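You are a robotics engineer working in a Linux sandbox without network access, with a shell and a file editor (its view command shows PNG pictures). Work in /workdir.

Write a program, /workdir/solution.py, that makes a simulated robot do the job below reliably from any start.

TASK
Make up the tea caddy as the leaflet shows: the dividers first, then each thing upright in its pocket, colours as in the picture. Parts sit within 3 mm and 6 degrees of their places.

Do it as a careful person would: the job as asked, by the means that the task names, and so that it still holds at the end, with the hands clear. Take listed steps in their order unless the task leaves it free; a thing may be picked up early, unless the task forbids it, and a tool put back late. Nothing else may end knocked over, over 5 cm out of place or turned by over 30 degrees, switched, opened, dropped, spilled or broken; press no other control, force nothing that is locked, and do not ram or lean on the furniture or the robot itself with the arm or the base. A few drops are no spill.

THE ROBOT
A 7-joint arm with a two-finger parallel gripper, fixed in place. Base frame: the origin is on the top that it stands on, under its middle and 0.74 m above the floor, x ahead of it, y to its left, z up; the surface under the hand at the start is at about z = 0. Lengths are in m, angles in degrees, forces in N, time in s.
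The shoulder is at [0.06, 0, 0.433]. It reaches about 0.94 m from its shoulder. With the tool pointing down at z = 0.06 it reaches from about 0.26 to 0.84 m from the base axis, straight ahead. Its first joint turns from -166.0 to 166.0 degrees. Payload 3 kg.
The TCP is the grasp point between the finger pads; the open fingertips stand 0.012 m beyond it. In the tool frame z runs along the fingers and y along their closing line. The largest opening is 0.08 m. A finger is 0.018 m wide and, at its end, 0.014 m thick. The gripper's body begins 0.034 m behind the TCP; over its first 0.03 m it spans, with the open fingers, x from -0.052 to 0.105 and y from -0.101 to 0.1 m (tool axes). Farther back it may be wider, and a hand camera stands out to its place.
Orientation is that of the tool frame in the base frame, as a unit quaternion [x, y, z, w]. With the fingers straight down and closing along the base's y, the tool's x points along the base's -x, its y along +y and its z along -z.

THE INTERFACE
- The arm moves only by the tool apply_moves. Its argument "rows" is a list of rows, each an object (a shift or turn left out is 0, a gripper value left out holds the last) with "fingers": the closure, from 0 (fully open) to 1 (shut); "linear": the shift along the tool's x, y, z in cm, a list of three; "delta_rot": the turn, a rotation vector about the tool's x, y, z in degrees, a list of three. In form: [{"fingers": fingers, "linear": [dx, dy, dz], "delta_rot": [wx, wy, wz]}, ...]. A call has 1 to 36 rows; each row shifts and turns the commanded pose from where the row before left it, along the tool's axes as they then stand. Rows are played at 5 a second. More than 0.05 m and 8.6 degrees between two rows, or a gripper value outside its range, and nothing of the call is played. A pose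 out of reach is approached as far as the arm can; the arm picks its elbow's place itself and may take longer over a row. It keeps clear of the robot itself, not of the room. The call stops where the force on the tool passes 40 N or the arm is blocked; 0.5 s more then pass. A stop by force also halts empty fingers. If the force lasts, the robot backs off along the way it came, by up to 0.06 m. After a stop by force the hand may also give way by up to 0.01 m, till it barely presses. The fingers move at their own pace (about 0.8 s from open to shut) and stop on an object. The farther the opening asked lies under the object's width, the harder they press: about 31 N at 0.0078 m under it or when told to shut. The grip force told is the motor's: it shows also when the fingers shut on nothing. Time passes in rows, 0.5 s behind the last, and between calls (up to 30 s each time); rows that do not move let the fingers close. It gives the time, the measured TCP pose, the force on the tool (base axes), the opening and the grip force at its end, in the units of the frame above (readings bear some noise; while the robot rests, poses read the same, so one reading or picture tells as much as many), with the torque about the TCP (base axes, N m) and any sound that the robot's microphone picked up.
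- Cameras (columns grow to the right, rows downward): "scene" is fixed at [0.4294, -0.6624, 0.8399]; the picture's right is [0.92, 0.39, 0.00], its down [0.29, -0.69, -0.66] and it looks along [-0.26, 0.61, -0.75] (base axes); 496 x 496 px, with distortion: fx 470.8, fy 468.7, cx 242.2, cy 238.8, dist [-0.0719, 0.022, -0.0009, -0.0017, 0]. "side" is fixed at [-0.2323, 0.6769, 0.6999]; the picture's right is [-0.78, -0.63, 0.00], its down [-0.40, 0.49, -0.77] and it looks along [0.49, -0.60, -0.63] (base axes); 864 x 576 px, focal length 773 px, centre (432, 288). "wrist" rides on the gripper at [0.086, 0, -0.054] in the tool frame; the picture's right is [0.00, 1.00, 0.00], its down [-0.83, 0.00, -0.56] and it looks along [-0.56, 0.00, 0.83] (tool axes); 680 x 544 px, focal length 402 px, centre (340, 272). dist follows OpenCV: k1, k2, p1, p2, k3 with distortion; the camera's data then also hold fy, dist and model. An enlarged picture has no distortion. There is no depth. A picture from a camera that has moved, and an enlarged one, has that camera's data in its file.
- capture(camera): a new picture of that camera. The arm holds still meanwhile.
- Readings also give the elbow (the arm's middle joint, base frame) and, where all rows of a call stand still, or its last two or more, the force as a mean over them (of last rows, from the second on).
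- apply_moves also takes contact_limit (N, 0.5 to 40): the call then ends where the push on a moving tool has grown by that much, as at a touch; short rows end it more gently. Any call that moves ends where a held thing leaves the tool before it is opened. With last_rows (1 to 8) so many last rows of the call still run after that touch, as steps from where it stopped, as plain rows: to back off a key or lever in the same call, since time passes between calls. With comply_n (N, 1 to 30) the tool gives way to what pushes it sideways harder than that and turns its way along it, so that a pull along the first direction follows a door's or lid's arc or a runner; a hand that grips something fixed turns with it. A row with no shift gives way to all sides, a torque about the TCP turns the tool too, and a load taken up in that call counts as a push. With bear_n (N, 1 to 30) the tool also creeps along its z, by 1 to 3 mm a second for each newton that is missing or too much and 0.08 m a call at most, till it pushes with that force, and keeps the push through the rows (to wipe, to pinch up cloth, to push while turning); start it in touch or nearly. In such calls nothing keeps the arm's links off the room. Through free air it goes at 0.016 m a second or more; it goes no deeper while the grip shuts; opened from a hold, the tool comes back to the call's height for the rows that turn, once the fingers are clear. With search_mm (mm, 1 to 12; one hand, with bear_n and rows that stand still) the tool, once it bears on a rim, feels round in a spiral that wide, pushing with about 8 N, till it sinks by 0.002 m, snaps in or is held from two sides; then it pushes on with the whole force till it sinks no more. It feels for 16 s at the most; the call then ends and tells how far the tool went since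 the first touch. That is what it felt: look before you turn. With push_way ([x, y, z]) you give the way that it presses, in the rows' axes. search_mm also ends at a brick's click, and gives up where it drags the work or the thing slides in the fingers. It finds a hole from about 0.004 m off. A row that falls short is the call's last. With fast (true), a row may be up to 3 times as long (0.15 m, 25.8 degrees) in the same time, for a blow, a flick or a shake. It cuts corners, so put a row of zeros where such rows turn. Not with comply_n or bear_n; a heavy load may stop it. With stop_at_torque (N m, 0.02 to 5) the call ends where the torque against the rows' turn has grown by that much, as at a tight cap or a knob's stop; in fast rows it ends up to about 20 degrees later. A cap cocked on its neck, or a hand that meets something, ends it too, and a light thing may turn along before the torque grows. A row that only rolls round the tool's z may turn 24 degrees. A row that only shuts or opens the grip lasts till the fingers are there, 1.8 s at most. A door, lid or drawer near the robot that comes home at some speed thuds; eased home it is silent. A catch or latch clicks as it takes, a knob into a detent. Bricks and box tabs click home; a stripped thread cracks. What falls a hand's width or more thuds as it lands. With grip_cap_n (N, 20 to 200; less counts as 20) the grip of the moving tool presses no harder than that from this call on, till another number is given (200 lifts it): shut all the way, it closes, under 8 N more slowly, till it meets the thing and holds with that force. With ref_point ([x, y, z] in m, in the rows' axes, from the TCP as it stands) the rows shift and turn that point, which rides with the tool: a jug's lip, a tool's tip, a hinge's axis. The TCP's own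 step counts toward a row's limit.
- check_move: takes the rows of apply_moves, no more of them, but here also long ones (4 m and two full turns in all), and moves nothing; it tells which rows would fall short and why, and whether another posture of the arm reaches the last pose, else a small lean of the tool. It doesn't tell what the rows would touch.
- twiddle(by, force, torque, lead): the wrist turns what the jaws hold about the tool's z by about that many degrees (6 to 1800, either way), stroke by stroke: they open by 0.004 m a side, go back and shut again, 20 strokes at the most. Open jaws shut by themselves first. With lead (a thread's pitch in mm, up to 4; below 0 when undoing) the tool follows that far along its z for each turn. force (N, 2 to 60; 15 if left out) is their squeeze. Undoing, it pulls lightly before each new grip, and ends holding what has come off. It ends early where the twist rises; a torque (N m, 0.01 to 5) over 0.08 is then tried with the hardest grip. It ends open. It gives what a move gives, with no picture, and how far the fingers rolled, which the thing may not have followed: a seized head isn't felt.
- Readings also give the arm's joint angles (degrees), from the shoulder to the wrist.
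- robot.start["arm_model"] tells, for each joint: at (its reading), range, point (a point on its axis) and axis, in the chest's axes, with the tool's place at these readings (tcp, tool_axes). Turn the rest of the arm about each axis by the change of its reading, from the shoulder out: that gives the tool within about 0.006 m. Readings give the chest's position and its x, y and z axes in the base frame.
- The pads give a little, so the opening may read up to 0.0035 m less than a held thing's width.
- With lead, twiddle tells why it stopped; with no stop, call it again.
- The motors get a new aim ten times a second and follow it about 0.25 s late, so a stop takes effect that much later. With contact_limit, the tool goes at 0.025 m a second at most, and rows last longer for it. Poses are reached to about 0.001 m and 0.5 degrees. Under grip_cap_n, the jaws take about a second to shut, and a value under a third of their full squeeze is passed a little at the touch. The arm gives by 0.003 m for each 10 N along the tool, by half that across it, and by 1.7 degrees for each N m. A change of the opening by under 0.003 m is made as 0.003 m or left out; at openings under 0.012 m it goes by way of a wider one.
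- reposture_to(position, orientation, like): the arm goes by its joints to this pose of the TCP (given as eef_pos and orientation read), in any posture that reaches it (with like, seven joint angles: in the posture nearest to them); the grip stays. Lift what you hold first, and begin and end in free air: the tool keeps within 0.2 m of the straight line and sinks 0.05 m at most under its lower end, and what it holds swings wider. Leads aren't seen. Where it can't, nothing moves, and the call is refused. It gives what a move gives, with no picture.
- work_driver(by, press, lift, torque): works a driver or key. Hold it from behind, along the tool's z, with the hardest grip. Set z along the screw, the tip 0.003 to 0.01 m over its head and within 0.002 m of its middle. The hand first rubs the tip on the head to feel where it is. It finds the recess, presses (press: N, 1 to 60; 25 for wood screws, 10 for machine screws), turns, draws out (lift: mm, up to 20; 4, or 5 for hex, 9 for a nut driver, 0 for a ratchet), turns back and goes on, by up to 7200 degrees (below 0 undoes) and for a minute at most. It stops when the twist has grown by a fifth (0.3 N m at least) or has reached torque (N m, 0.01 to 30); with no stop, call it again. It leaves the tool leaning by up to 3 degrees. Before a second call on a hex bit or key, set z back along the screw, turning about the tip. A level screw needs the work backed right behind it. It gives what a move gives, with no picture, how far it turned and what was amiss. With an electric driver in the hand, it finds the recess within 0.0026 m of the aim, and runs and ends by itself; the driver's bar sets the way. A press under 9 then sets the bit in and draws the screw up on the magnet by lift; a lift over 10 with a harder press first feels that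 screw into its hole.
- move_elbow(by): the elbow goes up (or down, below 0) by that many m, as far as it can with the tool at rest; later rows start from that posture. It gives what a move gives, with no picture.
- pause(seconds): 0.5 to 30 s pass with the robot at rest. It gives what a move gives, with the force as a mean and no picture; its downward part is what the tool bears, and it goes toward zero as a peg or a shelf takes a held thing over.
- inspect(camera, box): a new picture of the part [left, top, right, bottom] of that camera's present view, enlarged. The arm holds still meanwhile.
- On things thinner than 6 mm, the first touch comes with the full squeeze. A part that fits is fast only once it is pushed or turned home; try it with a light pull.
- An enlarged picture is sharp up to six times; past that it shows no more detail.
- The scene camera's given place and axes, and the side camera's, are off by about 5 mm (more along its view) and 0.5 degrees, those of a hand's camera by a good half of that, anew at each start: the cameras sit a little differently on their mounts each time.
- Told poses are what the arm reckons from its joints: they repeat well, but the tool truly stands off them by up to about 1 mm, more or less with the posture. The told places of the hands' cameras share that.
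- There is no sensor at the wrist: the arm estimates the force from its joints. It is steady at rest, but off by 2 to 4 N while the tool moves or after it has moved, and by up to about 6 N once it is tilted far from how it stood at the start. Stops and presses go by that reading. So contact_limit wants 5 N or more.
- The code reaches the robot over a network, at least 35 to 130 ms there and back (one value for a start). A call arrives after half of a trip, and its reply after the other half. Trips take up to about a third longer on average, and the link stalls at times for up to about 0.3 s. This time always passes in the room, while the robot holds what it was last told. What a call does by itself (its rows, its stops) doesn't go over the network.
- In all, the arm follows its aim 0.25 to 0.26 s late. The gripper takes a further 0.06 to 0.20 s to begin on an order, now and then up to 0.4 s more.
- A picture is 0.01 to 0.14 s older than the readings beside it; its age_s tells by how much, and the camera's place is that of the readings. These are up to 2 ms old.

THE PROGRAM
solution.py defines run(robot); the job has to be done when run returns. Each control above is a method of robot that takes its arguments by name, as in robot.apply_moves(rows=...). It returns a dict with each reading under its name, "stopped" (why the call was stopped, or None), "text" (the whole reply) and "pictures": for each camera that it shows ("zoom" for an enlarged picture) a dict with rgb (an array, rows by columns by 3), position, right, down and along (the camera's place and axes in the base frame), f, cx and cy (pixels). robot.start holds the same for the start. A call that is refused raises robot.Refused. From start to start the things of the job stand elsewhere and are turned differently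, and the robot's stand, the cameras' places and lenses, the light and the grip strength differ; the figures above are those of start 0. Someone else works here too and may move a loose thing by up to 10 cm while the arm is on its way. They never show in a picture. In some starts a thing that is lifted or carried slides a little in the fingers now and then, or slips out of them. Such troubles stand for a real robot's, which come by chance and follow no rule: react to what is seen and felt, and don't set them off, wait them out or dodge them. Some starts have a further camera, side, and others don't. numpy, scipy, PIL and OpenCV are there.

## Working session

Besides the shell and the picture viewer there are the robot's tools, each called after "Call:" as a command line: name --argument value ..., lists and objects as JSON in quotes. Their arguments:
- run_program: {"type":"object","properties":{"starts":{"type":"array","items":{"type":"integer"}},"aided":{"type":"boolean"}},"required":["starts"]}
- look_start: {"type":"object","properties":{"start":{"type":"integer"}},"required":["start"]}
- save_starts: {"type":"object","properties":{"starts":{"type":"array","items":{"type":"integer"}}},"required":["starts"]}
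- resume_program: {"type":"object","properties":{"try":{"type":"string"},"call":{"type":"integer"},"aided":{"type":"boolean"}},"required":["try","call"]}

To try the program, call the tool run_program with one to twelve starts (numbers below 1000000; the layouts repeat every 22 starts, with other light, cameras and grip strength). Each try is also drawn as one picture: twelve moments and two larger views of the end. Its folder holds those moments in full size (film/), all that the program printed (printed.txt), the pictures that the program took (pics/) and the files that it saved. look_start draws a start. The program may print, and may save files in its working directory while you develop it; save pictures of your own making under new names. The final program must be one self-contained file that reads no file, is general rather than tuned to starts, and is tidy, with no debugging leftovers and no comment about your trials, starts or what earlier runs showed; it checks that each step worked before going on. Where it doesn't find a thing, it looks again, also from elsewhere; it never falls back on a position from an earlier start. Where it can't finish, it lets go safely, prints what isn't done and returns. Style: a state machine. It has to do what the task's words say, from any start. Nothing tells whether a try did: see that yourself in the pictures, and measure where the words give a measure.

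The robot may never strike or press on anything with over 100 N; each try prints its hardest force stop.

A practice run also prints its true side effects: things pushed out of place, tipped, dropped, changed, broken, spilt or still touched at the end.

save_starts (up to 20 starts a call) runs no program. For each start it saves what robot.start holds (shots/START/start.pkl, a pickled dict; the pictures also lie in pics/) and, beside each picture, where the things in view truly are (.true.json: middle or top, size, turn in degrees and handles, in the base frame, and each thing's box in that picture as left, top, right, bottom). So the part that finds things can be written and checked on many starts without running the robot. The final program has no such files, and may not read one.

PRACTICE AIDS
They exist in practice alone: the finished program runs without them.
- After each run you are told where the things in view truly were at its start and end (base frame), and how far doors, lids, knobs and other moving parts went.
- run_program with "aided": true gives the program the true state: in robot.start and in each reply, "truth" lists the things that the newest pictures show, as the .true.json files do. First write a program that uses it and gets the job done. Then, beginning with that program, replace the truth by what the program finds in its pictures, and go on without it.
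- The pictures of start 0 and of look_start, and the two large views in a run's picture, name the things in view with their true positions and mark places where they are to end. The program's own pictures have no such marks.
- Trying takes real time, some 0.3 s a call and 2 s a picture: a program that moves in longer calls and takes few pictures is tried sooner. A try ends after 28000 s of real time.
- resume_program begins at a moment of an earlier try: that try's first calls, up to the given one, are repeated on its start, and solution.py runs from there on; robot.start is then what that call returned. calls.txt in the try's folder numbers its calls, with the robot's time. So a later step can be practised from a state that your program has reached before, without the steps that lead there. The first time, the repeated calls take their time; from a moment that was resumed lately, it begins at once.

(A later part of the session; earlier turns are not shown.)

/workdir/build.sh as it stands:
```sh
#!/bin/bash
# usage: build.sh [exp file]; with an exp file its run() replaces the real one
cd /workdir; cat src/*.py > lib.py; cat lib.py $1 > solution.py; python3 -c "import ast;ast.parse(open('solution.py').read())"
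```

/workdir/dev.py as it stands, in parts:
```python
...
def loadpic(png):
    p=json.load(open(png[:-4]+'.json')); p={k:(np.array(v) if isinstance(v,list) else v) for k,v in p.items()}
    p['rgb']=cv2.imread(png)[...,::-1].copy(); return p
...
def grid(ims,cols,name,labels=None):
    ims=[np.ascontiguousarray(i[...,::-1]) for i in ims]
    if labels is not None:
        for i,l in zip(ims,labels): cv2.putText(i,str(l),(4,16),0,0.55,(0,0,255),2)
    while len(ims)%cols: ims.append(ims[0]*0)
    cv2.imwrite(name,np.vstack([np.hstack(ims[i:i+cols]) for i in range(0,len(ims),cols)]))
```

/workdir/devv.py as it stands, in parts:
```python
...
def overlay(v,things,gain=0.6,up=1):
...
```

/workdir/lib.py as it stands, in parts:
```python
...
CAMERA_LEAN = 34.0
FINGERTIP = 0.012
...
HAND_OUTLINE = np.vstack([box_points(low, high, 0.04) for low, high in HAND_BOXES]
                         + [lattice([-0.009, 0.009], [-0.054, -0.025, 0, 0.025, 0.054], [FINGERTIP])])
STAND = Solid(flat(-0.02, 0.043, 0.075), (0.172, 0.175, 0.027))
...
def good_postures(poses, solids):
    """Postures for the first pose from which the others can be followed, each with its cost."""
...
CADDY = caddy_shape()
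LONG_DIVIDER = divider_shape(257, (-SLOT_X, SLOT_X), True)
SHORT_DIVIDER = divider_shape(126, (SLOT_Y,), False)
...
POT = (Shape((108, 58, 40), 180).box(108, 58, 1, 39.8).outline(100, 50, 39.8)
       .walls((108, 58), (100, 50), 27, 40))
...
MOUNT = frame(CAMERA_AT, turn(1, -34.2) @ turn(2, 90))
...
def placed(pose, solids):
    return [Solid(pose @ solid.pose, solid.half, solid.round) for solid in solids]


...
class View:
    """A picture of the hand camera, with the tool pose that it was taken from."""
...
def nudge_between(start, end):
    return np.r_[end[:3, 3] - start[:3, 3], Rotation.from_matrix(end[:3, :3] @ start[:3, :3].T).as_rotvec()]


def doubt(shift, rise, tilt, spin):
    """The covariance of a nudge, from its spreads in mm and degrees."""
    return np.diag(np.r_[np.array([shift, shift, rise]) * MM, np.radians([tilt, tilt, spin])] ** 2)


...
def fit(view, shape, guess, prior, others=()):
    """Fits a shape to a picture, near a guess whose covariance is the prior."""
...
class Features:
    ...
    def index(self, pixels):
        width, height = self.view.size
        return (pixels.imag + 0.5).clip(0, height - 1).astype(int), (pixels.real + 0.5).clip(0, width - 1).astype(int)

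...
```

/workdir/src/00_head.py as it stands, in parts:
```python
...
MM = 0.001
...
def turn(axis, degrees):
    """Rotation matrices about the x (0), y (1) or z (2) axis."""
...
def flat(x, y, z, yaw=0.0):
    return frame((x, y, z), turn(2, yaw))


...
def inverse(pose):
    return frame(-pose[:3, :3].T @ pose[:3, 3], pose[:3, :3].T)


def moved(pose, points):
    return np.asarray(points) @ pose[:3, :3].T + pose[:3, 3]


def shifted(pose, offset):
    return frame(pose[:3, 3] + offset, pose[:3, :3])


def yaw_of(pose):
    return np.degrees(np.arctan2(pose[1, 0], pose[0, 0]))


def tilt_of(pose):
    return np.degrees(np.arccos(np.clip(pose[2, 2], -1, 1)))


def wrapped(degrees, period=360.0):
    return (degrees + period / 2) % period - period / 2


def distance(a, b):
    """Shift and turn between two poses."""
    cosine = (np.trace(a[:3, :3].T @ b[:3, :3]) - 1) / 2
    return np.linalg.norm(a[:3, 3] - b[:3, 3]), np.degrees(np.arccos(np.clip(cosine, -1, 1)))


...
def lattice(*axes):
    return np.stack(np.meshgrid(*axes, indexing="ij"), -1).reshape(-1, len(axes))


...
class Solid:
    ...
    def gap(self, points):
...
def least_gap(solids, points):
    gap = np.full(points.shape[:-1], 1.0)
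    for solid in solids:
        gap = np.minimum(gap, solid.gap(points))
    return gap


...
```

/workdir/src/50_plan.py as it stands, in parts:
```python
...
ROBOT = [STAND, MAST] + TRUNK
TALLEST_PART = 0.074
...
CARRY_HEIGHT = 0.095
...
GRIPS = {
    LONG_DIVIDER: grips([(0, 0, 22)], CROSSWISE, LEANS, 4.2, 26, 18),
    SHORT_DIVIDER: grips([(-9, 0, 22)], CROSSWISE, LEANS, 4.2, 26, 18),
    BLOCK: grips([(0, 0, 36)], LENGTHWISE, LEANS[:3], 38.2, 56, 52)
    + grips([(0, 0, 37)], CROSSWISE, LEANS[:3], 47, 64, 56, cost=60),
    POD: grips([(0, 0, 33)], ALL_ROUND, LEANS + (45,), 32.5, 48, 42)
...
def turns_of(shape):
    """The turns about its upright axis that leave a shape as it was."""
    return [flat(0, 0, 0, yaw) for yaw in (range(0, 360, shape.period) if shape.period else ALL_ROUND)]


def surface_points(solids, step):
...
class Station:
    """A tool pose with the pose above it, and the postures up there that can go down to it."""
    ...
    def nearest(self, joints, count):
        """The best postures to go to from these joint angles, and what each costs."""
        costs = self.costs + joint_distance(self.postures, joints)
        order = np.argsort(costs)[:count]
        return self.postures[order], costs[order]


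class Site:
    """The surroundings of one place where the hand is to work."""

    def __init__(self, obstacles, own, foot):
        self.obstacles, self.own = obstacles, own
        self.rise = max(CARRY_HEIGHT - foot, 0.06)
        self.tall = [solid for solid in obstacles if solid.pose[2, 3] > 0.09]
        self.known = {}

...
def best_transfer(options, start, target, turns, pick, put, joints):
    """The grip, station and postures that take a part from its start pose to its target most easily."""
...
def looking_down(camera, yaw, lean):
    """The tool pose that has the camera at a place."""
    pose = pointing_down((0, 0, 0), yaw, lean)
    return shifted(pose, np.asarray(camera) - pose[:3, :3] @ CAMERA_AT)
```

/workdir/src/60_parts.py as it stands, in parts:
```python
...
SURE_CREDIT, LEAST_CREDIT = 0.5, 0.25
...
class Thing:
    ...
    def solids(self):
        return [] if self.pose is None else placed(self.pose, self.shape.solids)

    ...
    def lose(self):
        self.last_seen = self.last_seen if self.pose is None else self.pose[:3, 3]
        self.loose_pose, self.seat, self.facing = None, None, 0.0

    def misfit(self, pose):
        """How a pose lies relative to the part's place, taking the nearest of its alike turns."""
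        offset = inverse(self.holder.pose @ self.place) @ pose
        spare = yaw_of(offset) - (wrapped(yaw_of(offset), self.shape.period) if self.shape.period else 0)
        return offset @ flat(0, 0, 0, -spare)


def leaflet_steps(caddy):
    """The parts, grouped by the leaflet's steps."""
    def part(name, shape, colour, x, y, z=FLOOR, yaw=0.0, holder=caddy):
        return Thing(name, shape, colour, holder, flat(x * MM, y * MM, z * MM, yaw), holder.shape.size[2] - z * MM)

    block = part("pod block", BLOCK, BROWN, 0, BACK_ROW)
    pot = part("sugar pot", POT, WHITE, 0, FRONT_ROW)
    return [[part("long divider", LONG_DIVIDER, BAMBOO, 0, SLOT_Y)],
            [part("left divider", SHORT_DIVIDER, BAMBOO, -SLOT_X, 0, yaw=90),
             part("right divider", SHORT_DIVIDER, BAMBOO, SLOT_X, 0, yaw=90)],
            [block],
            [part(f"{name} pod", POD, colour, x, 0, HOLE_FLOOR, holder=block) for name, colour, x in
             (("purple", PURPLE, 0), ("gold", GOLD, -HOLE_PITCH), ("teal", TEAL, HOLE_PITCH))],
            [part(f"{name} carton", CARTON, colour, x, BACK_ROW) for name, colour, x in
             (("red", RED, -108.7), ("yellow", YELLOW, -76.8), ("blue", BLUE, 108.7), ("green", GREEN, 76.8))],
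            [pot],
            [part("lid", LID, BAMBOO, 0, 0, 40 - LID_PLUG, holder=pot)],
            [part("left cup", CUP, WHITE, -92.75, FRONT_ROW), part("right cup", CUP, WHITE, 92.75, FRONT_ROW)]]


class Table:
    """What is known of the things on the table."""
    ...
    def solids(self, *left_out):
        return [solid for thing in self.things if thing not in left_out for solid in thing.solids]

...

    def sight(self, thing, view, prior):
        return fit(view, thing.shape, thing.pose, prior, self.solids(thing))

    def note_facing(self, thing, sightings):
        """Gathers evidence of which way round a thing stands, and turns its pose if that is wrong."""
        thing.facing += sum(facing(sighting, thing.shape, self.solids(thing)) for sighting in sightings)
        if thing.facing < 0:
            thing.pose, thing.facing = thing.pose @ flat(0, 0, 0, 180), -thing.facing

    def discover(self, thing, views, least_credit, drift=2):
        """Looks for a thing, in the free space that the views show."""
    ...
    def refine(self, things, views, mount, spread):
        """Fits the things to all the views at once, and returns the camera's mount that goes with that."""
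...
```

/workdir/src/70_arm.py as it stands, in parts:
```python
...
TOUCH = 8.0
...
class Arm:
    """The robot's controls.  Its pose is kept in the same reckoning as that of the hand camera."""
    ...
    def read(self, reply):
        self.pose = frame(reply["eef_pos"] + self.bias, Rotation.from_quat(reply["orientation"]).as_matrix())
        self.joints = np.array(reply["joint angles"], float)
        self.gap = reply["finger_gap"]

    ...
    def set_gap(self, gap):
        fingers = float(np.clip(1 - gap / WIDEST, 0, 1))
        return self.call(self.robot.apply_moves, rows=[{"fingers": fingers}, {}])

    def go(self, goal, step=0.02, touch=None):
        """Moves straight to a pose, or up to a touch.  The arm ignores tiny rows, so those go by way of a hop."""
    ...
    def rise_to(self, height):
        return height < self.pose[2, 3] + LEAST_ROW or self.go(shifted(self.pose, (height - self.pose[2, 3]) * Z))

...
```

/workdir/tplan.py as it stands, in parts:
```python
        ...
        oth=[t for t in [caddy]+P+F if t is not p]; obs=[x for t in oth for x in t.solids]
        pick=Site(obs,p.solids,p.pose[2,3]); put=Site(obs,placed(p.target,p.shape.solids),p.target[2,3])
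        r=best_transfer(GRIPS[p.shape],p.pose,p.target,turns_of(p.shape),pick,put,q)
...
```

```bash
cd /workdir && cat > src/80_job.py <<'EOF'
# ------------------------------------------------------------ the machine

SEEN = 0.4
MOST_SETBACKS = 6
MOST_STEPS = 900
SURVEY_HEIGHT = 0.42
ENTRY_OFFSETS = MM * np.array([(0, 0), (0, 0), (0.6, 0), (-0.6, 0), (0, 0.6), (0, -0.6),
                               (0.9, 0.7), (-0.9, -0.7), (0.9, -0.7), (-0.9, 0.7)])


class State(Enum):
    SURVEY = auto()
    FIND = auto()
    CHOOSE = auto()
    APPROACH = auto()
    GRASP = auto()
    SLIDE = auto()
    CARRY = auto()
    ALIGN = auto()
    INSERT = auto()
    RELEASE = auto()
    INSPECT = auto()
    RETIRE = auto()
    DONE = auto()


@dataclass
class Transfer:
    """A part on its way to its place, or to a spot on the table."""
    part: Thing
    grip: Grip
    station: Station
    spot: np.ndarray = None
    spin: np.ndarray = None
    grasped: np.ndarray = None
    in_hand: np.ndarray = None
    misses: int = 0

    @property
    def target(self):
        return self.part.holder.pose @ self.part.place if self.spot is None else self.spot

    @property
    def depth(self):
        return self.part.depth if self.spot is None else 4 * MM

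    def tool_at(self, height):
        """The tool pose that holds the part so high over its target."""
        pose = shifted(self.target @ self.spin @ inverse(self.in_hand), height * Z)
        return shifted(pose, flat(0, 0, 0, yaw_of(pose))[:3, :2] @ ENTRY_OFFSETS[self.misses])


def azimuth_of(point):
    return np.degrees(np.arctan2(point[1], point[0]))


def overviews(reach=0.44, height=0.62, azimuths=(-63, -21, 21, 63), yaw=0):
    return [looking_down(turn(2, azimuth) @ (reach, 0, height), azimuth + yaw, CAMERA_LEAN) for azimuth in azimuths]


def close_views(point, height, yaws):
    """Tool poses that look down on a point, with the camera turned in different ways."""
    azimuth = azimuth_of(point)
    camera = turn(2, azimuth) @ (max(np.hypot(*point[:2]), 0.34), 0, height)
    return [looking_down(camera, azimuth + yaw, 25 if yaw else CAMERA_LEAN) for yaw in yaws]


def side_views(pose):
    """Tool poses that look at the long sides of a thing, aslant."""
    return [looking_down(pose[:3, 3] + turn(2, yaw) @ (-back, 0, height), yaw, lean)
            for back, height, lean in ((0.15, 0.24, 5), (0.09, 0.3, 22), (0.2, 0.32, 8))
            for yaw in yaw_of(pose) + np.array([90, -90])]


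def corner_error(shape, pose, wanted):
    """How far sideways the foot of a thing is from where it should be, at worst."""
    corners = lattice([-0.5, 0.5], [-0.5, 0.5], [0]) * shape.size * bool(shape.period)
    return np.linalg.norm((moved(pose, corners) - moved(wanted, corners))[:, :2], axis=1).max()


class Job:
    """The state machine: each state is a method that acts, checks the outcome and names the next state."""

    def __init__(self, robot):
        self.arm, self.table = Arm(robot), Table()
        self.transfer = None
        self.slid = False

    def run(self):
        state = State.SURVEY
        for _ in range(MOST_STEPS):
            state = getattr(self, state.name.lower())()
            if state is State.DONE:
                return
        self.retire()

    # Looking

    @property
    def holding(self):
        return self.transfer is not None and self.transfer.in_hand is not None

    def swing(self, station):
        if not self.holding:
            return self.arm.swing(station, self.table.tall())
        shape = self.transfer.part.shape
        load = moved(self.transfer.in_hand, surface_points(shape.solids, 0.03))
        return self.arm.swing(station, self.table.tall(), load, 22 if shape is POT else 60)

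    def views_from(self, poses):
        """Yields a view from each of the poses that the arm can get to."""
        for pose in poses:
            tall = self.table.tall()
            postures, costs = good_postures([pose], tall)
            clear = least_gap(tall + ROBOT, moved(pose, HAND_OUTLINE)).min() > 0.03
            if clear and len(costs) and self.swing(Station(pose, pose, postures, costs)):
                yield self.look()

    def look(self):
        """A new view; a held part is measured in it."""
        view = self.arm.look()
        if self.holding:
            transfer, shape = self.transfer, self.transfer.part.shape
            steady = fit(view, shape, view.tool @ transfer.grasped, doubt(0.8, 0.5, 0.3, 0.5))
            slid = fit(view, shape, steady.pose, doubt(3, 4, 5, 3))
            if slid.support > steady.support + 0.1:
                steady = fit(view, shape, slid.pose, doubt(1, 1, 1, 1))
                transfer.grasped = inverse(view.tool) @ steady.pose
            transfer.in_hand = inverse(view.tool) @ steady.pose
            transfer.part.pose = steady.pose
            view.load = transfer.part.solids
        return view

    def track(self, thing, view, spreads=(1, 4)):
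        """Updates a thing's pose from a view; False if it is not about where it was."""
        for spread in spreads:
            seen = self.table.sight(thing, view, doubt(spread, 0.4 * spread, 0.15 * spread, 0.5 * spread))
            if seen.support > SEEN + 0.15 * (spread < spreads[-1]):
                thing.pose = seen.pose
                return True
        return False

    def learn_facing(self, thing):
        for view in self.views_from(side_views(thing.pose)):
            if not self.track(thing, view):
                return thing.lose()
            self.table.note_facing(thing, [self.table.sight(thing, view, doubt(0.5, 0.5, 0.1, 0.3))])
            if thing.facing_known:
                return

    def survey(self):
        """Finds the caddy, calibrates the camera on it and finds the rest."""
        arm, table, caddy = self.arm, self.table, self.table.caddy
        arm.rise_to(SURVEY_HEIGHT)
        views = list(self.views_from(overviews()))
        further = self.views_from(overviews(0.36, 0.55, (40, 0, -40, -90, 90), 60))
        for thing in (caddy, table.leaflet):
            while not table.discover(thing, views, SURE_CREDIT, drift=5):
                views.append(next(further, None))
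                if views[-1] is None:
                    return State.RETIRE
        views += self.views_from(close_views(caddy.pose[:3, 3], 0.36, (90, 0, -90)))
        arm.mount = table.refine([caddy], views, arm.mount, 4)
        found = [caddy] + [thing for thing in table.things[2:]
                           if table.discover(thing, views, SURE_CREDIT) and thing in table.parts]
        arm.mount = table.refine(found, views, arm.mount, 1.5)
        for thing in found:
            if thing.shape.gaps:
                table.note_facing(thing, [table.sight(thing, view, doubt(1, 1, 0.2, 0.4)) for view in views])
        return State.CHOOSE

    def missing(self):
        return [thing for thing in [self.table.caddy] + self.table.parts
                if thing.pose is None and not thing.seated and thing.setbacks < MOST_SETBACKS]

    def find(self):
        """Looks for a missing thing, first around where it was last seen and then all over the table."""
        thing, views = self.missing()[0], []
        nearby = [] if thing.last_seen is None else close_views(thing.last_seen, 0.42, (0, 70, -70))
        poses = nearby + overviews(0.36, 0.5, (-95, -60, -25, 25, 60, 95), 50) + overviews(0.58, 0.5, (70, 35, -35, -70))
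        self.arm.rise_to(0.16)
        for view in self.views_from(poses):
            views.append(view)
            if self.table.discover(thing, views[-4:], SURE_CREDIT):
                break
        else:
            if not self.table.discover(thing, views, LEAST_CREDIT):
                thing.setbacks += MOST_SETBACKS // 2
        if thing.pose is not None and thing.shape.gaps:
            self.table.note_facing(thing, [self.table.sight(thing, view, doubt(1, 1, 0.2, 0.4)) for view in views])
        return State.CARRY if self.holding else State.CHOOSE

    # Planning

    def choose(self):
        """Picks the next part in the leaflet's order that the hand can take to its place."""
        table, self.transfer = self.table, None
        if self.missing():
            return State.FIND
        if table.caddy.pose is None:
            return State.RETIRE
        if not self.slid:
            self.slid, self.transfer = True, self.plan_slide()
        for step in table.steps:
            waiting = [part for part in step if not part.seated and part.pose is not None
                       and part.setbacks < MOST_SETBACKS and (part.holder is table.caddy or part.holder.seated)]
            for part in [table.caddy] + waiting:
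                if not part.facing_known and self.transfer is None:
                    self.learn_facing(part)
                    if part.pose is None:
                        return State.FIND
            for plan in (self.plan, self.plan_detour):
                for part in waiting:
                    self.transfer = self.transfer or plan(part)
            if self.transfer:
                return State.APPROACH
            if step[0].shape in (LONG_DIVIDER, SHORT_DIVIDER) and not all(part.seated for part in step):
                break
        return State.INSPECT

    def plan(self, part, spot=None):
        target = part.holder.pose @ part.place if spot is None else spot
        options = [grip for grip in GRIPS[part.shape] if grip not in part.bad_grips]
        found = best_transfer(options, part.pose, target, turns_of(part.shape), self.table.site(part, part.pose),
                              self.table.site(part, target), self.arm.joints)
        return found and Transfer(part, *found, spot)

    def plan_if(self, part, mover, pose):
        """Whether a part could be taken to its place if a thing stood elsewhere."""
        actual, mover.pose = mover.pose, pose
        possible = self.plan(part) is not None
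        mover.pose = actual
        return possible

    def plan_detour(self, part):
        """Plans to set a part, or a neighbour that is in its way, down on a free spot."""
        def away(other):
            return distance(other.pose, part.pose)[0]

        loose = [other for other in self.table.parts if not other.seated and other.pose is not None
                 and other.shape not in (LONG_DIVIDER, SHORT_DIVIDER) and away(other) < 0.15]
        for mover in sorted(loose, key=away):
            if mover is not part and not self.plan_if(part, mover, None):
                continue
            for spot in self.table.spots_for(mover)[:6]:
                transfer = self.plan(mover, spot)
                if transfer and self.plan_if(part, mover, spot):
                    return transfer
        return None

    def plan_slide(self):
        """Plans to slide the caddy a little outward if it stands too near the robot to work in."""
        caddy = self.table.caddy
        room = STAND.gap(moved(caddy.pose, CADDY.points) * (1, 1, 0) + STAND.pose[2, 3] * Z).min()
        if room > 0.05:
            return None
        side = np.sign(caddy.pose[:3, 1] @ caddy.pose[:3, 3])
        caddy.bad_grips = [grip for grip in GRIPS[CADDY] if grip.tool[1, 3] * side < 0]
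        return self.plan(caddy, shifted(caddy.pose, min(0.04, 0.075 - room) * side * caddy.pose[:3, 1]))

    # Handling

    def setback(self, reason, lost=False):
        """Gives up this try at a part, with the hand open and clear."""
        part, grip = self.transfer.part, self.transfer.grip
        print(f"{part.name}: {reason}")
        part.setbacks += 1
        self.transfer.in_hand = None
        self.arm.set_gap(grip.ready)
        self.arm.rise_to(self.transfer.station.above[2, 3])
        if lost:
            part.lose()
        return State.CHOOSE

    def approach(self):
        """Brings the open hand down to just over the part, watching the part on the way."""
        arm, part, grip = self.arm, self.transfer.part, self.transfer.grip
        planned = part.pose
        arm.set_gap(grip.ready)
        if not self.swing(self.transfer.station):
            part.bad_grips.append(grip)
            return self.setback("no way to it")
        if not self.track(part, self.look()):
            return self.setback("not where it was", lost=True)
        if corner_error(part.shape, part.pose, planned) > 5 * MM:
            return State.CHOOSE
        over = part.shape.size[2] - grip.tool[2, 3] + FINGERTIP + 12 * MM
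        if not arm.go(shifted(part.pose @ grip.tool, over * Z), touch=TOUCH):
            part.bad_grips.append(grip)
            return self.setback("the hand was stopped over it")
        if not self.track(part, self.look()):
            return self.setback("not where it was", lost=True)
        return State.GRASP

    def gripping(self):
        return abs(self.arm.gap - self.transfer.grip.held) < 2.5 * MM

    def grasp(self):
        arm, transfer = self.arm, self.transfer
        part, grip = transfer.part, transfer.grip
        if not arm.go(part.pose @ grip.tool, 4 * MM, TOUCH):
            part.bad_grips.append(grip)
            return self.setback("the fingers were stopped beside it")
        arm.set_gap(grip.asked)
        if not self.gripping():
            return self.setback("the fingers did not close on it", lost=True)
        if part is self.table.caddy:
            return State.SLIDE
        self.table.note_free_spot(part)
        transfer.grasped = transfer.in_hand = inverse(arm.pose) @ part.pose
        if not (arm.rise_to(transfer.station.above[2, 3]) and self.gripping()):
            return self.setback("it did not come up", lost=True)
        self.look()
        return State.CARRY

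    def slide(self):
        arm, caddy, grip = self.arm, self.table.caddy, self.transfer.grip
        arm.go(self.transfer.spot @ grip.tool, 4 * MM, 2 * TOUCH)
        caddy.pose = arm.pose @ inverse(grip.tool)
        caddy.pose = flat(*caddy.pose[:2, 3], 0, yaw_of(caddy.pose))
        arm.set_gap(grip.loose)
        arm.rise_to(self.transfer.station.above[2, 3])
        if not self.track(caddy, self.look()):
            caddy.lose()
        return State.CHOOSE

    def dropped(self):
        self.transfer.part.pose = self.arm.pose @ self.transfer.in_hand
        return self.setback("it slipped out of the fingers", lost=True)

    def carry(self):
        """Takes the part to over its target."""
        arm, transfer = self.arm, self.transfer
        if self.table.caddy.pose is None:
            return State.FIND if self.missing() else State.RETIRE
        site, choices = self.table.site(transfer.part, transfer.target), []
        for spin in turns_of(transfer.part.shape):
            station = site.station(transfer.target @ spin @ inverse(transfer.in_hand), transfer.grip.loose)
            if station:
                choices.append((station.nearest(arm.joints, 1)[1][0], spin, station))
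        for _, transfer.spin, transfer.station in sorted(choices, key=lambda choice: choice[0])[:4]:
            arrived = self.swing(transfer.station)
            if not self.gripping():
                return self.dropped()
            if arrived:
                return State.ALIGN
        return self.put_aside("no way to its place")

    def put_aside(self, reason):
        """Sends the held part to a free spot instead, to be gripped anew."""
        transfer, part = self.transfer, self.transfer.part
        print(f"{part.name}: {reason}")
        part.setbacks += 1
        part.bad_grips.append(transfer.grip)
        spots = self.table.spots_for(part)
        if not spots or part.setbacks > MOST_SETBACKS + 3:
            return State.RETIRE
        transfer.spot, transfer.misses = spots[part.setbacks % len(spots)], 0
        self.arm.rise_to(transfer.station.above[2, 3])
        return State.CARRY

    def measure(self):
        """Measures the held part and its holder in one picture; False if the holder is gone."""
        view, transfer = self.look(), self.transfer
        return transfer.spot is not None or self.track(transfer.part.holder, view)

    def entry_heights(self):
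        """The heights at which the part's foot is about to pass a close neighbour, and the rim."""
        part, rim = self.transfer.part, self.transfer.depth + 4 * MM
        heights = np.arange(rim + 6 * MM, TALLEST_PART, 2 * MM)
        foot = moved(self.transfer.target, surface_points(part.shape.solids[:1], 0.008) * (1, 1, 0))
        tight = least_gap(self.table.solids(part), foot + heights[:, None, None] * Z).min(1) < 4 * MM
        return [heights[tight].max() + 2 * MM, rim] if tight.any() else [rim]

    def align(self):
        """Lowers the part to just over its pocket, correcting its way by the pictures."""
        arm, transfer = self.arm, self.transfer
        expected = transfer.target
        if not self.measure():
            self.table.caddy.lose()
            return State.FIND
        if distance(expected, transfer.target)[0] > 8 * MM:
            return State.CARRY
        for height in self.entry_heights():
            for _ in range(3):
                free = arm.go(transfer.tool_at(height), touch=TOUCH)
                if not self.gripping():
                    return self.dropped()
                if not free:
                    return self.missed()
                self.measure()
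                wanted = transfer.tool_at(height) @ transfer.in_hand
                if corner_error(transfer.part.shape, transfer.part.pose, wanted) < 0.25 * MM:
                    break
        return State.INSERT

    def missed(self):
        transfer = self.transfer
        self.arm.rise_to(transfer.tool_at(self.entry_heights()[0] + 6 * MM)[2, 3])
        if transfer.misses + 1 == len(ENTRY_OFFSETS):
            return self.put_aside("it does not go in")
        transfer.misses += 1
        return State.ALIGN

    def insert(self):
        """Lowers the part until it stands on the floor, and checks by eye that it does."""
        arm, transfer = self.arm, self.transfer
        arm.go(transfer.tool_at(-1 * MM), 2 * MM, TOUCH)
        if not self.gripping():
            return self.dropped()
        self.measure()
        offset = inverse(transfer.target @ transfer.spin) @ transfer.part.pose
        highest = moved(offset, lattice([-0.5, 0.5], [-0.5, 0.5], [0]) * transfer.part.shape.size)[:, 2].max()
        return State.RELEASE if highest < 2.5 * MM else self.missed()

    def release(self):
        """Lets go, draws the hand back and checks that the part has stayed in its place."""
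        arm, transfer, part = self.arm, self.transfer, self.transfer.part
        arm.set_gap(transfer.grip.loose)
        transfer.in_hand = None
        arm.rise_to(transfer.station.above[2, 3])
        view = self.look()
        if not self.track(part, view):
            return self.setback("not where it was put", lost=True)
        if transfer.spot is None:
            self.track(part.holder, view)
            if not part.settle():
                return self.setback("not in its place")
        return State.CHOOSE

    # Finishing

    def inspect(self):
        """Looks over the whole caddy."""
        self.arm.rise_to(0.16)
        list(self.views_from(close_views(self.table.caddy.pose[:3, 3], 0.36, (0,))))
        return State.RETIRE

    def retire(self):
        """Lets go of anything that is held, lifts the hand clear and reports."""
        if self.holding:
            lowest = (self.arm.pose @ self.transfer.in_hand)[2, 3]
            self.arm.go(shifted(self.arm.pose, -lowest * Z), 5 * MM, TOUCH)
            self.arm.set_gap(self.transfer.grip.loose)
        self.arm.rise_to(0.2)
        undone = [part.name for part in self.table.parts if not part.seated]
        print("Not in place: " + ", ".join(undone) if undone else "The tea caddy is made up.")
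        return State.DONE


def run(robot):
    Job(robot).run()
EOF
python3 - <<'EOF'
def sub(path,a,b):
    s=open(path).read(); assert a in s,(path,a); open(path,'w').write(s.replace(a,b,1))
s=open('src/60_parts.py').read()
a=s.index('    def misfit('); b=s.index('def leaflet_steps')
s=s[:a]+'''    def settle(self):
        """Counts the part as seated if it lies close enough to its place, in any of its alike turns."""
        offset = inverse(self.holder.pose @ self.place) @ self.pose
        left = wrapped(yaw_of(offset), self.shape.period) if self.shape.period else 0
        offset = offset @ flat(0, 0, 0, left - yaw_of(offset))
        shift, angle = distance(offset, np.eye(4))
        if shift < 2.6 * MM and angle < 4:
            self.seat = self.place @ offset
        return self.seated


'''+s[b:]
s=s.replace('''    def sight(''','''    def note_free_spot(self, part):
        """Keeps the spot that a part is lifted from, as one that is known to be flat."""
        if part.shape not in (LONG_DIVIDER, SHORT_DIVIDER) and tilt_of(part.pose) < 1 and part.pose[2, 3] < 7 * MM:
            self.free_spots.append(part.pose[:3, 3])

    def spots_for(self, part):
        """Poses at which a part may be set down, those with the most room first."""
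        spots = np.reshape(self.free_spots, (-1, 3))
        room = np.minimum(least_gap(self.solids(part), spots + 0.02 * Z), STAND.gap(spots + 0.07 * Z) - 0.06)
        order = [index for index in np.argsort(-room) if room[index] > np.hypot(*part.shape.size[:2]) / 2 + 0.01]
        return [flat(*spots[index], yaw_of(part.pose) + yaw) for index in order
                for yaw in ((0, 90) if part.shape.period else (0,))]

    def sight(''')
open('src/60_parts.py','w').write(s)
sub('src/50_plan.py','''    def __init__(self, obstacles, own, foot):
        self.obstacles, self.own = obstacles, own
        self.rise = max(CARRY_HEIGHT - foot, 0.06)
        self.tall = [solid for solid in obstacles if solid.pose[2, 3] > 0.09]
''','''    def __init__(self, obstacles, own, tall, foot):
        self.obstacles, self.own, self.tall = obstacles, own, tall
        self.rise = max(CARRY_HEIGHT - foot, 0.06)
''')
s=open('tplan.py').read()
s=s.replace("Site(obs,p.solids,p.pose[2,3])","Site(obs,p.solids,F[0].solids,p.pose[2,3])").replace("Site(obs,placed(p.target,p.shape.solids),p.target[2,3])","Site(obs,placed(p.target,p.shape.solids),F[0].solids,p.target[2,3])")
open('tplan.py','w').write(s)
EOF
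cat > exp/trace.py <<'EOF'


# ---- development wrapper
import pickle, time, traceback
np.set_printoptions(precision=2, suppress=True, linewidth=200)
LOG = []
TRUE_NAME = {'red': 'breakfast tea carton', 'yellow': 'camomile tea carton', 'green': 'mint tea carton', 'blue': 'jasmine tea carton', 'gold': 'gold coffee pod', 'purple': 'purple coffee pod', 'teal': 'teal coffee pod', 'long': 'long divider', 'pod': 'pod block', 'sugar': 'sugar pot', 'lid': 'sugar pot lid', 'caddy': 'tea caddy'}
def true_name(n):
    w = n.split(); return TRUE_NAME.get(w[0]) or ('tea cup' if w[-1] == 'cup' else 'short divider')
class Spy:
    def __init__(s, robot): s.robot, s.start, s.Refused, s.n, s.pics, s.truth, s.t = robot, robot.start, robot.Refused, 0, 0, None, 0
    def __getattr__(s, name):
        def f(**k):
            s.n += 1
            try: r = getattr(s.robot, name)(**k)
            except s.robot.Refused as e:
                print('   #%d %s REFUSED %s' % (s.n, name, str(e)[:200])); s.n -= 0; raise
            if name in ('capture', 'inspect'): s.pics += 1; s.truth = r.get('truth')
            else:
                s.t = r.get('t', s.t); s.last = r
                if r.get('stopped'): print('   #%d %s stopped: %s z=%.4f F=%s gap=%.4f' % (s.n, name, r['stopped'], r['eef_pos'][2], r['wrist_force'], r['finger_gap']))
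            return r
        return f
def true_pose(spy, thing, near):
    c = [t for t in spy.truth or [] if t['name'] == true_name(thing.name)]
    if not c: return None
    t = min(c, key=lambda t: np.linalg.norm(np.array(t['centre'][:2]) - near[:2, 3]))
    return t
def cmp_truth(spy, thing):
    if thing.pose is None: return ''
    t = true_pose(spy, thing, thing.pose)
    if t is None: return ''
    mid = moved(thing.pose, thing.shape.size * Z / 2)
    d = (mid - t['centre']) * 1000
    return ' err %s yaw %.2f tilt %.2f/%s' % (d, wrapped(yaw_of(thing.pose) - t['yaw'], thing.shape.period) if thing.shape.period else 0, tilt_of(thing.pose), t['tilt'])
def run(robot):
    spy = Spy(robot); job = Job(spy); t0 = time.process_time()
    g = globals(); real_fit = g['fit']; fits = []
    def logged_fit(*a, **k):
        r = real_fit(*a, **k); fits.append(r); return r
    g['fit'] = logged_fit
    for st in State:
        if st is State.DONE: continue
        def wrap(f, st=st):
            def w():
                tr = job.transfer
                print('%s %s #%d t=%.0f cpu=%.0f' % (st.name, tr.part.name if tr else '', spy.n, spy.t, time.process_time() - t0), ('miss %d' % tr.misses) if tr and tr.misses else '')
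                out = f()
                if st is State.CHOOSE and job.transfer:
                    tr = job.transfer; T = tr.grip.tool
                    print('   plan', tr.part.name, 'grip', T[:3, 3] * 1000, 'yaw %.0f lean %.0f' % (yaw_of(T) + 180, np.degrees(np.arcsin(T[2, 0]))), 'cost %.0f' % tr.station.costs.min(), 'spot' if tr.spot is not None else '')
                if st is State.SURVEY:
                    print('   mount', nudge_between(MOUNT, job.arm.mount) * np.array([1000] * 3 + [57.3] * 3))
                    for th in job.table.things: print('  ', th.name, None if th.pose is None else th.pose[:3, 3] * 1000, '' if th.pose is None else '%.1f' % yaw_of(th.pose), 'facing %.1f' % th.facing if th.shape.gaps else '')
                if st is State.INSERT and tr.in_hand is not None:
                    print('   inserted', nudge_between(tr.target @ tr.spin, tr.part.pose) * np.array([1000] * 3 + [57.3] * 3), 'F', spy.last['wrist_force'])
                if st is State.RELEASE and tr.part.seated:
                    print('   seat', nudge_between(tr.part.place, tr.part.seat) * np.array([1000] * 3 + [57.3] * 3))
                return out
            return w
        setattr(job, st.name.lower(), wrap(getattr(job, st.name.lower())))
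    look, track = job.look, job.track
    def logged_look():
        del fits[:]
        before = {t.name: t.pose for t in job.table.things}
        tr = job.transfer; grasped = tr.grasped if job.holding else None
        v = look()
        LOG.append(dict(pic=spy.pics, call=spy.n, tool=v.tool, gap=v.gap, mount=v.mount, truth=spy.truth, poses=before, joints=job.arm.joints, part=tr.part.name if tr else None, grasped=grasped, in_hand=tr.in_hand if tr else None, force=getattr(spy, 'last', {}).get('wrist_force')))
        if job.holding:
            print('   p%d held sup %s gap %.1f d %s%s' % (spy.pics, np.array([f.support for f in fits]), v.gap * 1000, nudge_between(inverse(tr.grip.tool), tr.in_hand) * np.array([1000] * 3 + [57.3] * 3), cmp_truth(spy, tr.part)))
        return v
    def logged_track(thing, view, *a, **k):
        del fits[:]; old = thing.pose
        ok = track(thing, view, *a, **k)
        print('   p%d %s sup %s len %.0f moved %s%s' % (spy.pics, thing.name, np.array([f.support for f in fits]), fits[-1].length * 1000, (nudge_between(old, thing.pose) * np.array([1000] * 3 + [57.3] * 3))[[0, 1, 2, 5]], cmp_truth(spy, thing)))
        return ok
    job.look, job.track = logged_look, logged_track
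    try: job.run()
    except Exception: print(traceback.format_exc())
    pickle.dump(LOG, open('log.pkl', 'wb'))
    print('END calls %d pics %d t=%.0f cpu=%.0f' % (spy.n, spy.pics, spy.t, time.process_time() - t0))
EOF
./build.sh exp/trace.py
```

```text
(no output)
```

Call:
run_program --starts '[3]' --aided true

```text
start 3: the program ran to its end; ended at 157 s after 96 calls; force stops 0; side effects: none; picture: runs/012_start3/film.png
truly, at the start (base frame, m): tea caddy middle [0.319, 0.0, 0.016], turned 89.0 degrees; long divider middle [0.39, 0.305, 0.015], turned -90.0 degrees; sugar pot lid middle [0.31, 0.235, 0.018], turned -90.0 degrees; short divider middle [0.34, 0.37, 0.015], turned -90.0 degrees; short divider middle [0.29, 0.37, 0.015], turned -90.0 degrees; purple coffee pod middle [0.202, -0.383, 0.02], turned -84.0 degrees; gold coffee pod middle [0.113, -0.329, 0.016], turned 32.0 degrees; teal coffee pod middle [0.262, -0.403, 0.02], turned -166.0 degrees; sugar pot middle [0.21, 0.235, 0.024], turned -90.0 degrees; pod block middle [0.21, 0.367, 0.021], turned -90.0 degrees; tea cup middle [0.284, -0.197, 0.035], turned -169.0 degrees; tea cup middle [0.273, -0.31, 0.035], turned -90.0 degrees; mint tea carton middle [0.37, -0.401, 0.036], turned -90.0 degrees; breakfast tea carton middle [0.37, -0.337, 0.036], turned -90.0 degrees; camomile tea carton middle [0.37, -0.209, 0.036], turned -90.0 degrees; jasmine tea carton middle [0.37, -0.273, 0.036], turned -90.0 degrees
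truly, at the end (base frame, m): tea caddy middle [0.319, 0.0, 0.016], turned 89.0 degrees; long divider middle [0.312, -0.001, 0.021], turned -91.0 degrees; sugar pot lid middle [0.311, 0.235, 0.018], turned -90.0 degrees; short divider middle [0.341, 0.369, 0.015], turned -90.0 degrees; short divider middle [0.291, 0.37, 0.015], turned -90.0 degrees; purple coffee pod middle [0.202, -0.383, 0.02], turned -84.0 degrees; gold coffee pod middle [0.113, -0.329, 0.016], turned 32.0 degrees; teal coffee pod middle [0.262, -0.403, 0.02], turned -166.0 degrees; sugar pot middle [0.211, 0.235, 0.024], turned -90.0 degrees; pod block middle [0.211, 0.367, 0.021], turned -90.0 degrees; tea cup middle [0.284, -0.197, 0.035], turned -169.0 degrees; tea cup middle [0.273, -0.31, 0.035], turned -90.0 degrees; mint tea carton middle [0.37, -0.401, 0.036], turned -90.0 degrees; breakfast tea carton middle [0.37, -0.337, 0.036], turned -90.0 degrees; camomile tea carton middle [0.37, -0.209, 0.036], turned -90.0 degrees; jasmine tea carton middle [0.37, -0.273, 0.036], turned -90.0 degrees
y sup [0.75] len 960 moved [-0.05 -0.08  0.08 -0.02] err [ 1.65 -0.97 -1.03] yaw 0.24 tilt 0.01/0
   p13 held sup [0.79 0.81] gap 4.3 d [ 1.17  0.3  -0.63 -0.41 -0.36 -0.11] err [ 1.8  -0.23 -1.54] yaw 0.17 tilt 0.15/0
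   p13 caddy sup [0.75] len 982 moved [-0.19 -0.22 -0.06  0.01] err [ 1.45 -1.19 -1.09] yaw 0.25 tilt 0.01/0
   p14 held sup [0.79 0.81] gap 4.3 d [ 1.17  0.3  -0.63 -0.41 -0.36 -0.11] err [ 2.16 -0.03 -1.45] yaw 0.19 tilt 0.34/1
   p14 caddy sup [0.75] len 972 moved [ 0.18  0.25 -0.01  0.01] err [ 1.63 -0.94 -1.09] yaw 0.27 tilt 0.01/0
INSERT long divider #45 t=74 cpu=14 
   p15 held sup [0.72 0.76] gap 4.3 d [-0.45  0.22 -0.71 -0.3  -0.23 -0.19] err [ 2.16 -2.18 -0.91] yaw 0.33 tilt 0.32/0
   p15 caddy sup [0.64] len 581 moved [ 0.11 -0.    0.22  0.02] err [ 1.74 -0.95 -0.88] yaw 0.29 tilt 0.06/0
   inserted [-0.07 -1.26 -0.03  0.27 -0.01  0.04] F [2.3, 0.4, 3.7]
RELEASE long divider #47 t=78 cpu=14 
   p16 long divider sup [0.7] len 904 moved [-0.31  1.2  -0.08 -0.01] err [ 0.84  0.02 -0.99] yaw 0.31 tilt 0.36/0
   p16 caddy sup [0.67] len 1213 moved [-0.3  -0.06 -0.15 -0.04] err [ 1.44 -1.01 -1.03] yaw 0.25 tilt 0.04/0
   seat [-0.01  0.08  0.03 -0.06 -0.31  0.07]
CHOOSE long divider #50 t=81 cpu=14 
   p17 right divider sup [0. 0.] len 0 moved [0. 0. 0. 0.] err [  22.97 -501.83   -1.84] yaw 89.43 tilt 0.02/0
FIND  #53 t=88 cpu=14 
CHOOSE  #81 t=130 cpu=18 
   plan left divider grip [-9.  0. 22.] yaw 360 lean -0 cost 240 
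APPROACH left divider #81 t=130 cpu=18 
   p27 left divider sup [0.65] len 606 moved [ 1.37 -0.92  0.1  -0.19] err [ 1.85 -0.6  -1.02] yaw -0.10 tilt 0.01/0
   p28 left divider sup [0.68] len 503 moved [ 0.16 -0.28  0.05  0.06] err [ 1.97 -0.89 -0.97] yaw -0.05 tilt 0.22/0
GRASP left divider #88 t=142 cpu=18 
   p29 held sup [0.65 0.87 0.85] gap 4.3 d [ 0.68  0.33 -4.38 -0.39 -1.56 -0.13] err [1.66 0.39 3.53] yaw 0.08 tilt 1.94/0
CARRY left divider #92 t=148 cpu=18 
   #93 reposture_to REFUSED it found no way there; nothing moved
left divider: no way to its place
RETIRE left divider #93 t=148 cpu=18 
   #94 apply_moves stopped: stopped in row 20: the force on the tool changed by as much as was asked; the commanded pose now lies on the row's line, as far along as the tool got z=0.0245 F=[-0.7, 0.3, 2.9] gap=0.0043
Not in place: left divider, right divider, pod block, purple pod, gold pod, teal pod, red carton, yellow carton, blue carton, green carton, sugar pot, lid, left cup, right cup
END calls 96 pics 29 t=157 cpu=18
```

```bash
cd /workdir && cat runs/012_start3/printed.txt | cut -c1-220; ls runs/012_start3 runs/012_start3/pics | head -50; sed -n 45,60p runs/012_start3/calls.txt | cut -c1-250
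```

```text
SURVEY  #0 t=0 cpu=0 
   mount [-3.87  1.79  0.07  0.2  -0.06 -0.1 ]
   caddy [319.76   0.09  -0.99] 89.3 facing 15.8
   leaflet [444.34 -14.42   4.21] -87.9 
   tub None  
   sugar pot [210.34 235.46   3.27] -90.0 
   left cup [ 284.47 -196.23    3.26] 0.0 
   right cup [ 273.43 -309.92    3.62] 0.2 
   pod block [210.45 367.36   3.07] -89.9 
   lid [310.52 235.32   3.24] 90.0 
   red carton [ 370.52 -336.83    2.52] -90.5 
   yellow carton [ 370.55 -208.87    2.59] 90.1 
   blue carton [ 370.67 -272.9     2.38] -89.9 
   green carton [ 370.71 -400.81    2.47] 89.6 
   purple pod [ 202.63 -383.02    3.19] 0.0 
   gold pod [ 114.14 -328.66   -0.73] -0.0 
   teal pod [ 262.57 -402.99    2.37] 0.0 
   long divider [390.43 305.46   2.35] -90.0 
   left divider [340.49 370.32   2.88] -89.9 facing 0.9
   right divider [ 312.97 -131.83    2.16] -0.6 facing 0.1
CHOOSE  #23 t=30 cpu=13 
   plan long divider grip [ 0.  0. 22.] yaw 360 lean -0 cost 109 
APPROACH long divider #23 t=30 cpu=13 
   p8 long divider sup [0.66] len 948 moved [ 0.78 -0.81  0.29 -0.08] err [ 1.21 -0.35 -1.36] yaw -0.06 tilt 0.04/0
   p9 long divider sup [0.68] len 717 moved [ 0.5  -0.06  0.1   0.03] err [ 1.66 -0.42 -1.26] yaw -0.03 tilt 0.29/0
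GRASP long divider #31 t=58 cpu=14 
   p10 held sup [0.74 0.8 ] gap 4.3 d [ 1.12  0.16 -0.6  -0.34 -0.3   0.04] err [ 1.58  0.19 -0.57] yaw -0.05 tilt 0.54/0
CARRY long divider #35 t=63 cpu=14 
ALIGN long divider #38 t=68 cpu=14 
   p11 held sup [0.72 0.77] gap 4.3 d [ 1.32  0.25 -0.59 -0.41 -0.29 -0.03] err [ 1.79  0.22 -0.8 ] yaw 0.43 tilt 0.18/1
   p11 caddy sup [0.7] len 1288 moved [ 0.94 -0.97 -0.11  0.01] err [ 1.7  -0.89 -1.1 ] yaw 0.27 tilt 0.04/0
   p12 held sup [0.79 0.81] gap 4.3 d [ 1.17  0.3  -0.63 -0.41 -0.36 -0.11] err [ 1.93  0.17 -1.45] yaw 0.18 tilt 0.16/0
   p12 caddy sup [0.75] len 960 moved [-0.05 -0.08  0.08 -0.02] err [ 1.65 -0.97 -1.03] yaw 0.24 tilt 0.01/0
   p13 held sup [0.79 0.81] gap 4.3 d [ 1.17  0.3  -0.63 -0.41 -0.36 -0.11] err [ 1.8  -0.23 -1.54] yaw 0.17 tilt 0.15/0
   p13 caddy sup [0.75] len 982 moved [-0.19 -0.22 -0.06  0.01] err [ 1.45 -1.19 -1.09] yaw 0.25 tilt 0.01/0
   p14 held sup [0.79 0.81] gap 4.3 d [ 1.17  0.3  -0.63 -0.41 -0.36 -0.11] err [ 2.16 -0.03 -1.45] yaw 0.19 tilt 0.34/1
   p14 caddy sup [0.75] len 972 moved [ 0.18  0.25 -0.01  0.01] err [ 1.63 -0.94 -1.09] yaw 0.27 tilt 0.01/0
INSERT long divider #45 t=74 cpu=14 
   p15 held sup [0.72 0.76] gap 4.3 d [-0.45  0.22 -0.71 -0.3  -0.23 -0.19] err [ 2.16 -2.18 -0.91] yaw 0.33 tilt 0.32/0
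   p15 caddy sup [0.64] len 581 moved [ 0.11 -0.    0.22  0.02] err [ 1.74 -0.95 -0.88] yaw 0.29 tilt 0.06/0
   inserted [-0.07 -1.26 -0.03  0.27 -0.01  0.04] F [2.3, 0.4, 3.7]
RELEASE long divider #47 t=78 cpu=14 
   p16 long divider sup [0.7] len 904 moved [-0.31  1.2  -0.08 -0.01] err [ 0.84  0.02 -0.99] yaw 0.31 tilt 0.36/0
   p16 caddy sup [0.67] len 1213 moved [-0.3  -0.06 -0.15 -0.04] err [ 1.44 -1.01 -1.03] yaw 0.25 tilt 0.04/0
   seat [-0.01  0.08  0.03 -0.06 -0.31  0.07]
CHOOSE long divider #50 t=81 cpu=14 
   p17 right divider sup [0. 0.] len 0 moved [0. 0. 0. 0.] err [  22.97 -501.83   -1.84] yaw 89.43 tilt 0.02/0
FIND  #53 t=88 cpu=14 
CHOOSE  #81 t=130 cpu=18 
   plan left divider grip [-9.  0. 22.] yaw 360 lean -0 cost 240 
APPROACH left divider #81 t=130 cpu=18 
   p27 left divider sup [0.65] len 606 moved [ 1.37 -0.92  0.1  -0.19] err [ 1.85 -0.6  -1.02] yaw -0.10 tilt 0.01/0
   p28 left divider sup [0.68] len 503 moved [ 0.16 -0.28  0.05  0.06] err [ 1.97 -0.89 -0.97] yaw -0.05 tilt 0.22/0
GRASP left divider #88 t=142 cpu=18 
   p29 held sup [0.65 0.87 0.85] gap 4.3 d [ 0.68  0.33 -4.38 -0.39 -1.56 -0.13] err [1.66 0.39 3.53] yaw 0.08 tilt 1.94/0
CARRY left divider #92 t=148 cpu=18 
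   #93 reposture_to REFUSED it found no way there; nothing moved
left divider: no way to its place
RETIRE left divider #93 t=148 cpu=18 
   #94 apply_moves stopped: stopped in row 20: the force on the tool changed by as much as was asked; the commanded pose now lies on the row's line, as far along as the tool got z=0.0245 F=[-0.7, 0.3, 2.9] gap=0.0043
Not in place: left divider, right divider, pod block, purple pod, gold pod, teal pod, red carton, yellow carton, blue carton, green carton, sugar pot, lid, left cup, right cup
END calls 96 pics 29 t=157 cpu=18
runs/012_start3:
calls.txt
film
film.png
log.pkl
pics
printed.txt
solution.py

runs/012_start3/pics:
000_scene.json
000_scene.png
000_side.json
000_side.png
000_wrist.json
000_wrist.png
005_wrist.json
005_wrist.png
008_wrist.json
008_wrist.png
012_wrist.json
012_wrist.png
015_wrist.json
015_wrist.png
020_wrist.json
020_wrist.png
024_wrist.json
024_wrist.png
028_wrist.json
028_wrist.png
036_wrist.json
036_wrist.png
039_wrist.json
039_wrist.png
044_wrist.json
044_wrist.png
049_wrist.json
049_wrist.png
051_wrist.json
051_wrist.png
053_wrist.json
053_wrist.png
056_wrist.json
056_wrist.png
059_wrist.json
059_wrist.png
062_wrist.json
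062_wrist.png
066_wrist.json
066_wrist.png
45 74.7 s capture
46 78.2 s apply_moves
47 78.4 s capture
48 79.8 s apply_moves
49 81.4 s apply_moves
50 81.6 s capture
51 86.4 s reposture_to
52 87.7 s apply_moves
53 87.8 s capture
54 90.3 s reposture_to
55 92.8 s reposture_to
56 94.0 s apply_moves
57 94.2 s capture
58 96.6 s reposture_to
59 97.8 s apply_moves
60 98.0 s capture
```

```bash
cd /workdir && cat > devr.py <<'EOF'
from devv import *
import lib
def run_log(p):
    L=pickle.load(open(p+'/log.pkl','rb')); files=sorted(f for f in glob.glob(p+'/pics/*.png') if not os.path.basename(f).startswith('000'))
    files.sort(key=lambda f:int(os.path.basename(f).split('_')[0]))
    for l in L: l['file']=files[l['pic']-1]
    return {l['pic']:l for l in L}
def view_of(l,mount=None): return View(loadpic(l['file']),l['tool'],l['gap'],l['mount'] if mount is None else mount)
SHAPES={t.name:t.shape for t in Table().things}
def things_of(l,held=True):
    T=[[n,SHAPES[n],P] for n,P in l['poses'].items() if P is not None]
    if l['in_hand'] is not None:
        for t in T:
            if t[0]==l['part']: t[2]=l['tool']@l['in_hand']
    return T
def show(p,pics,name='v/s.png',cols=2,draw=True,gain=0.6,crop=None,up=1):
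    L=run_log(p); ims=[]
    for k in pics:
        v=view_of(L[k]); im=overlay(v,things_of(L[k]) if draw else [],gain,up)
        if crop: im=im[crop[1]*up:crop[3]*up,crop[0]*up:crop[2]*up]
        ims.append(im)
    grid(ims,cols,name,pics)
EOF
python3 - <<'EOF'
from devr import *
show('runs/012_start3',[3,4,14,29])
EOF
```

```text
(no output)
```

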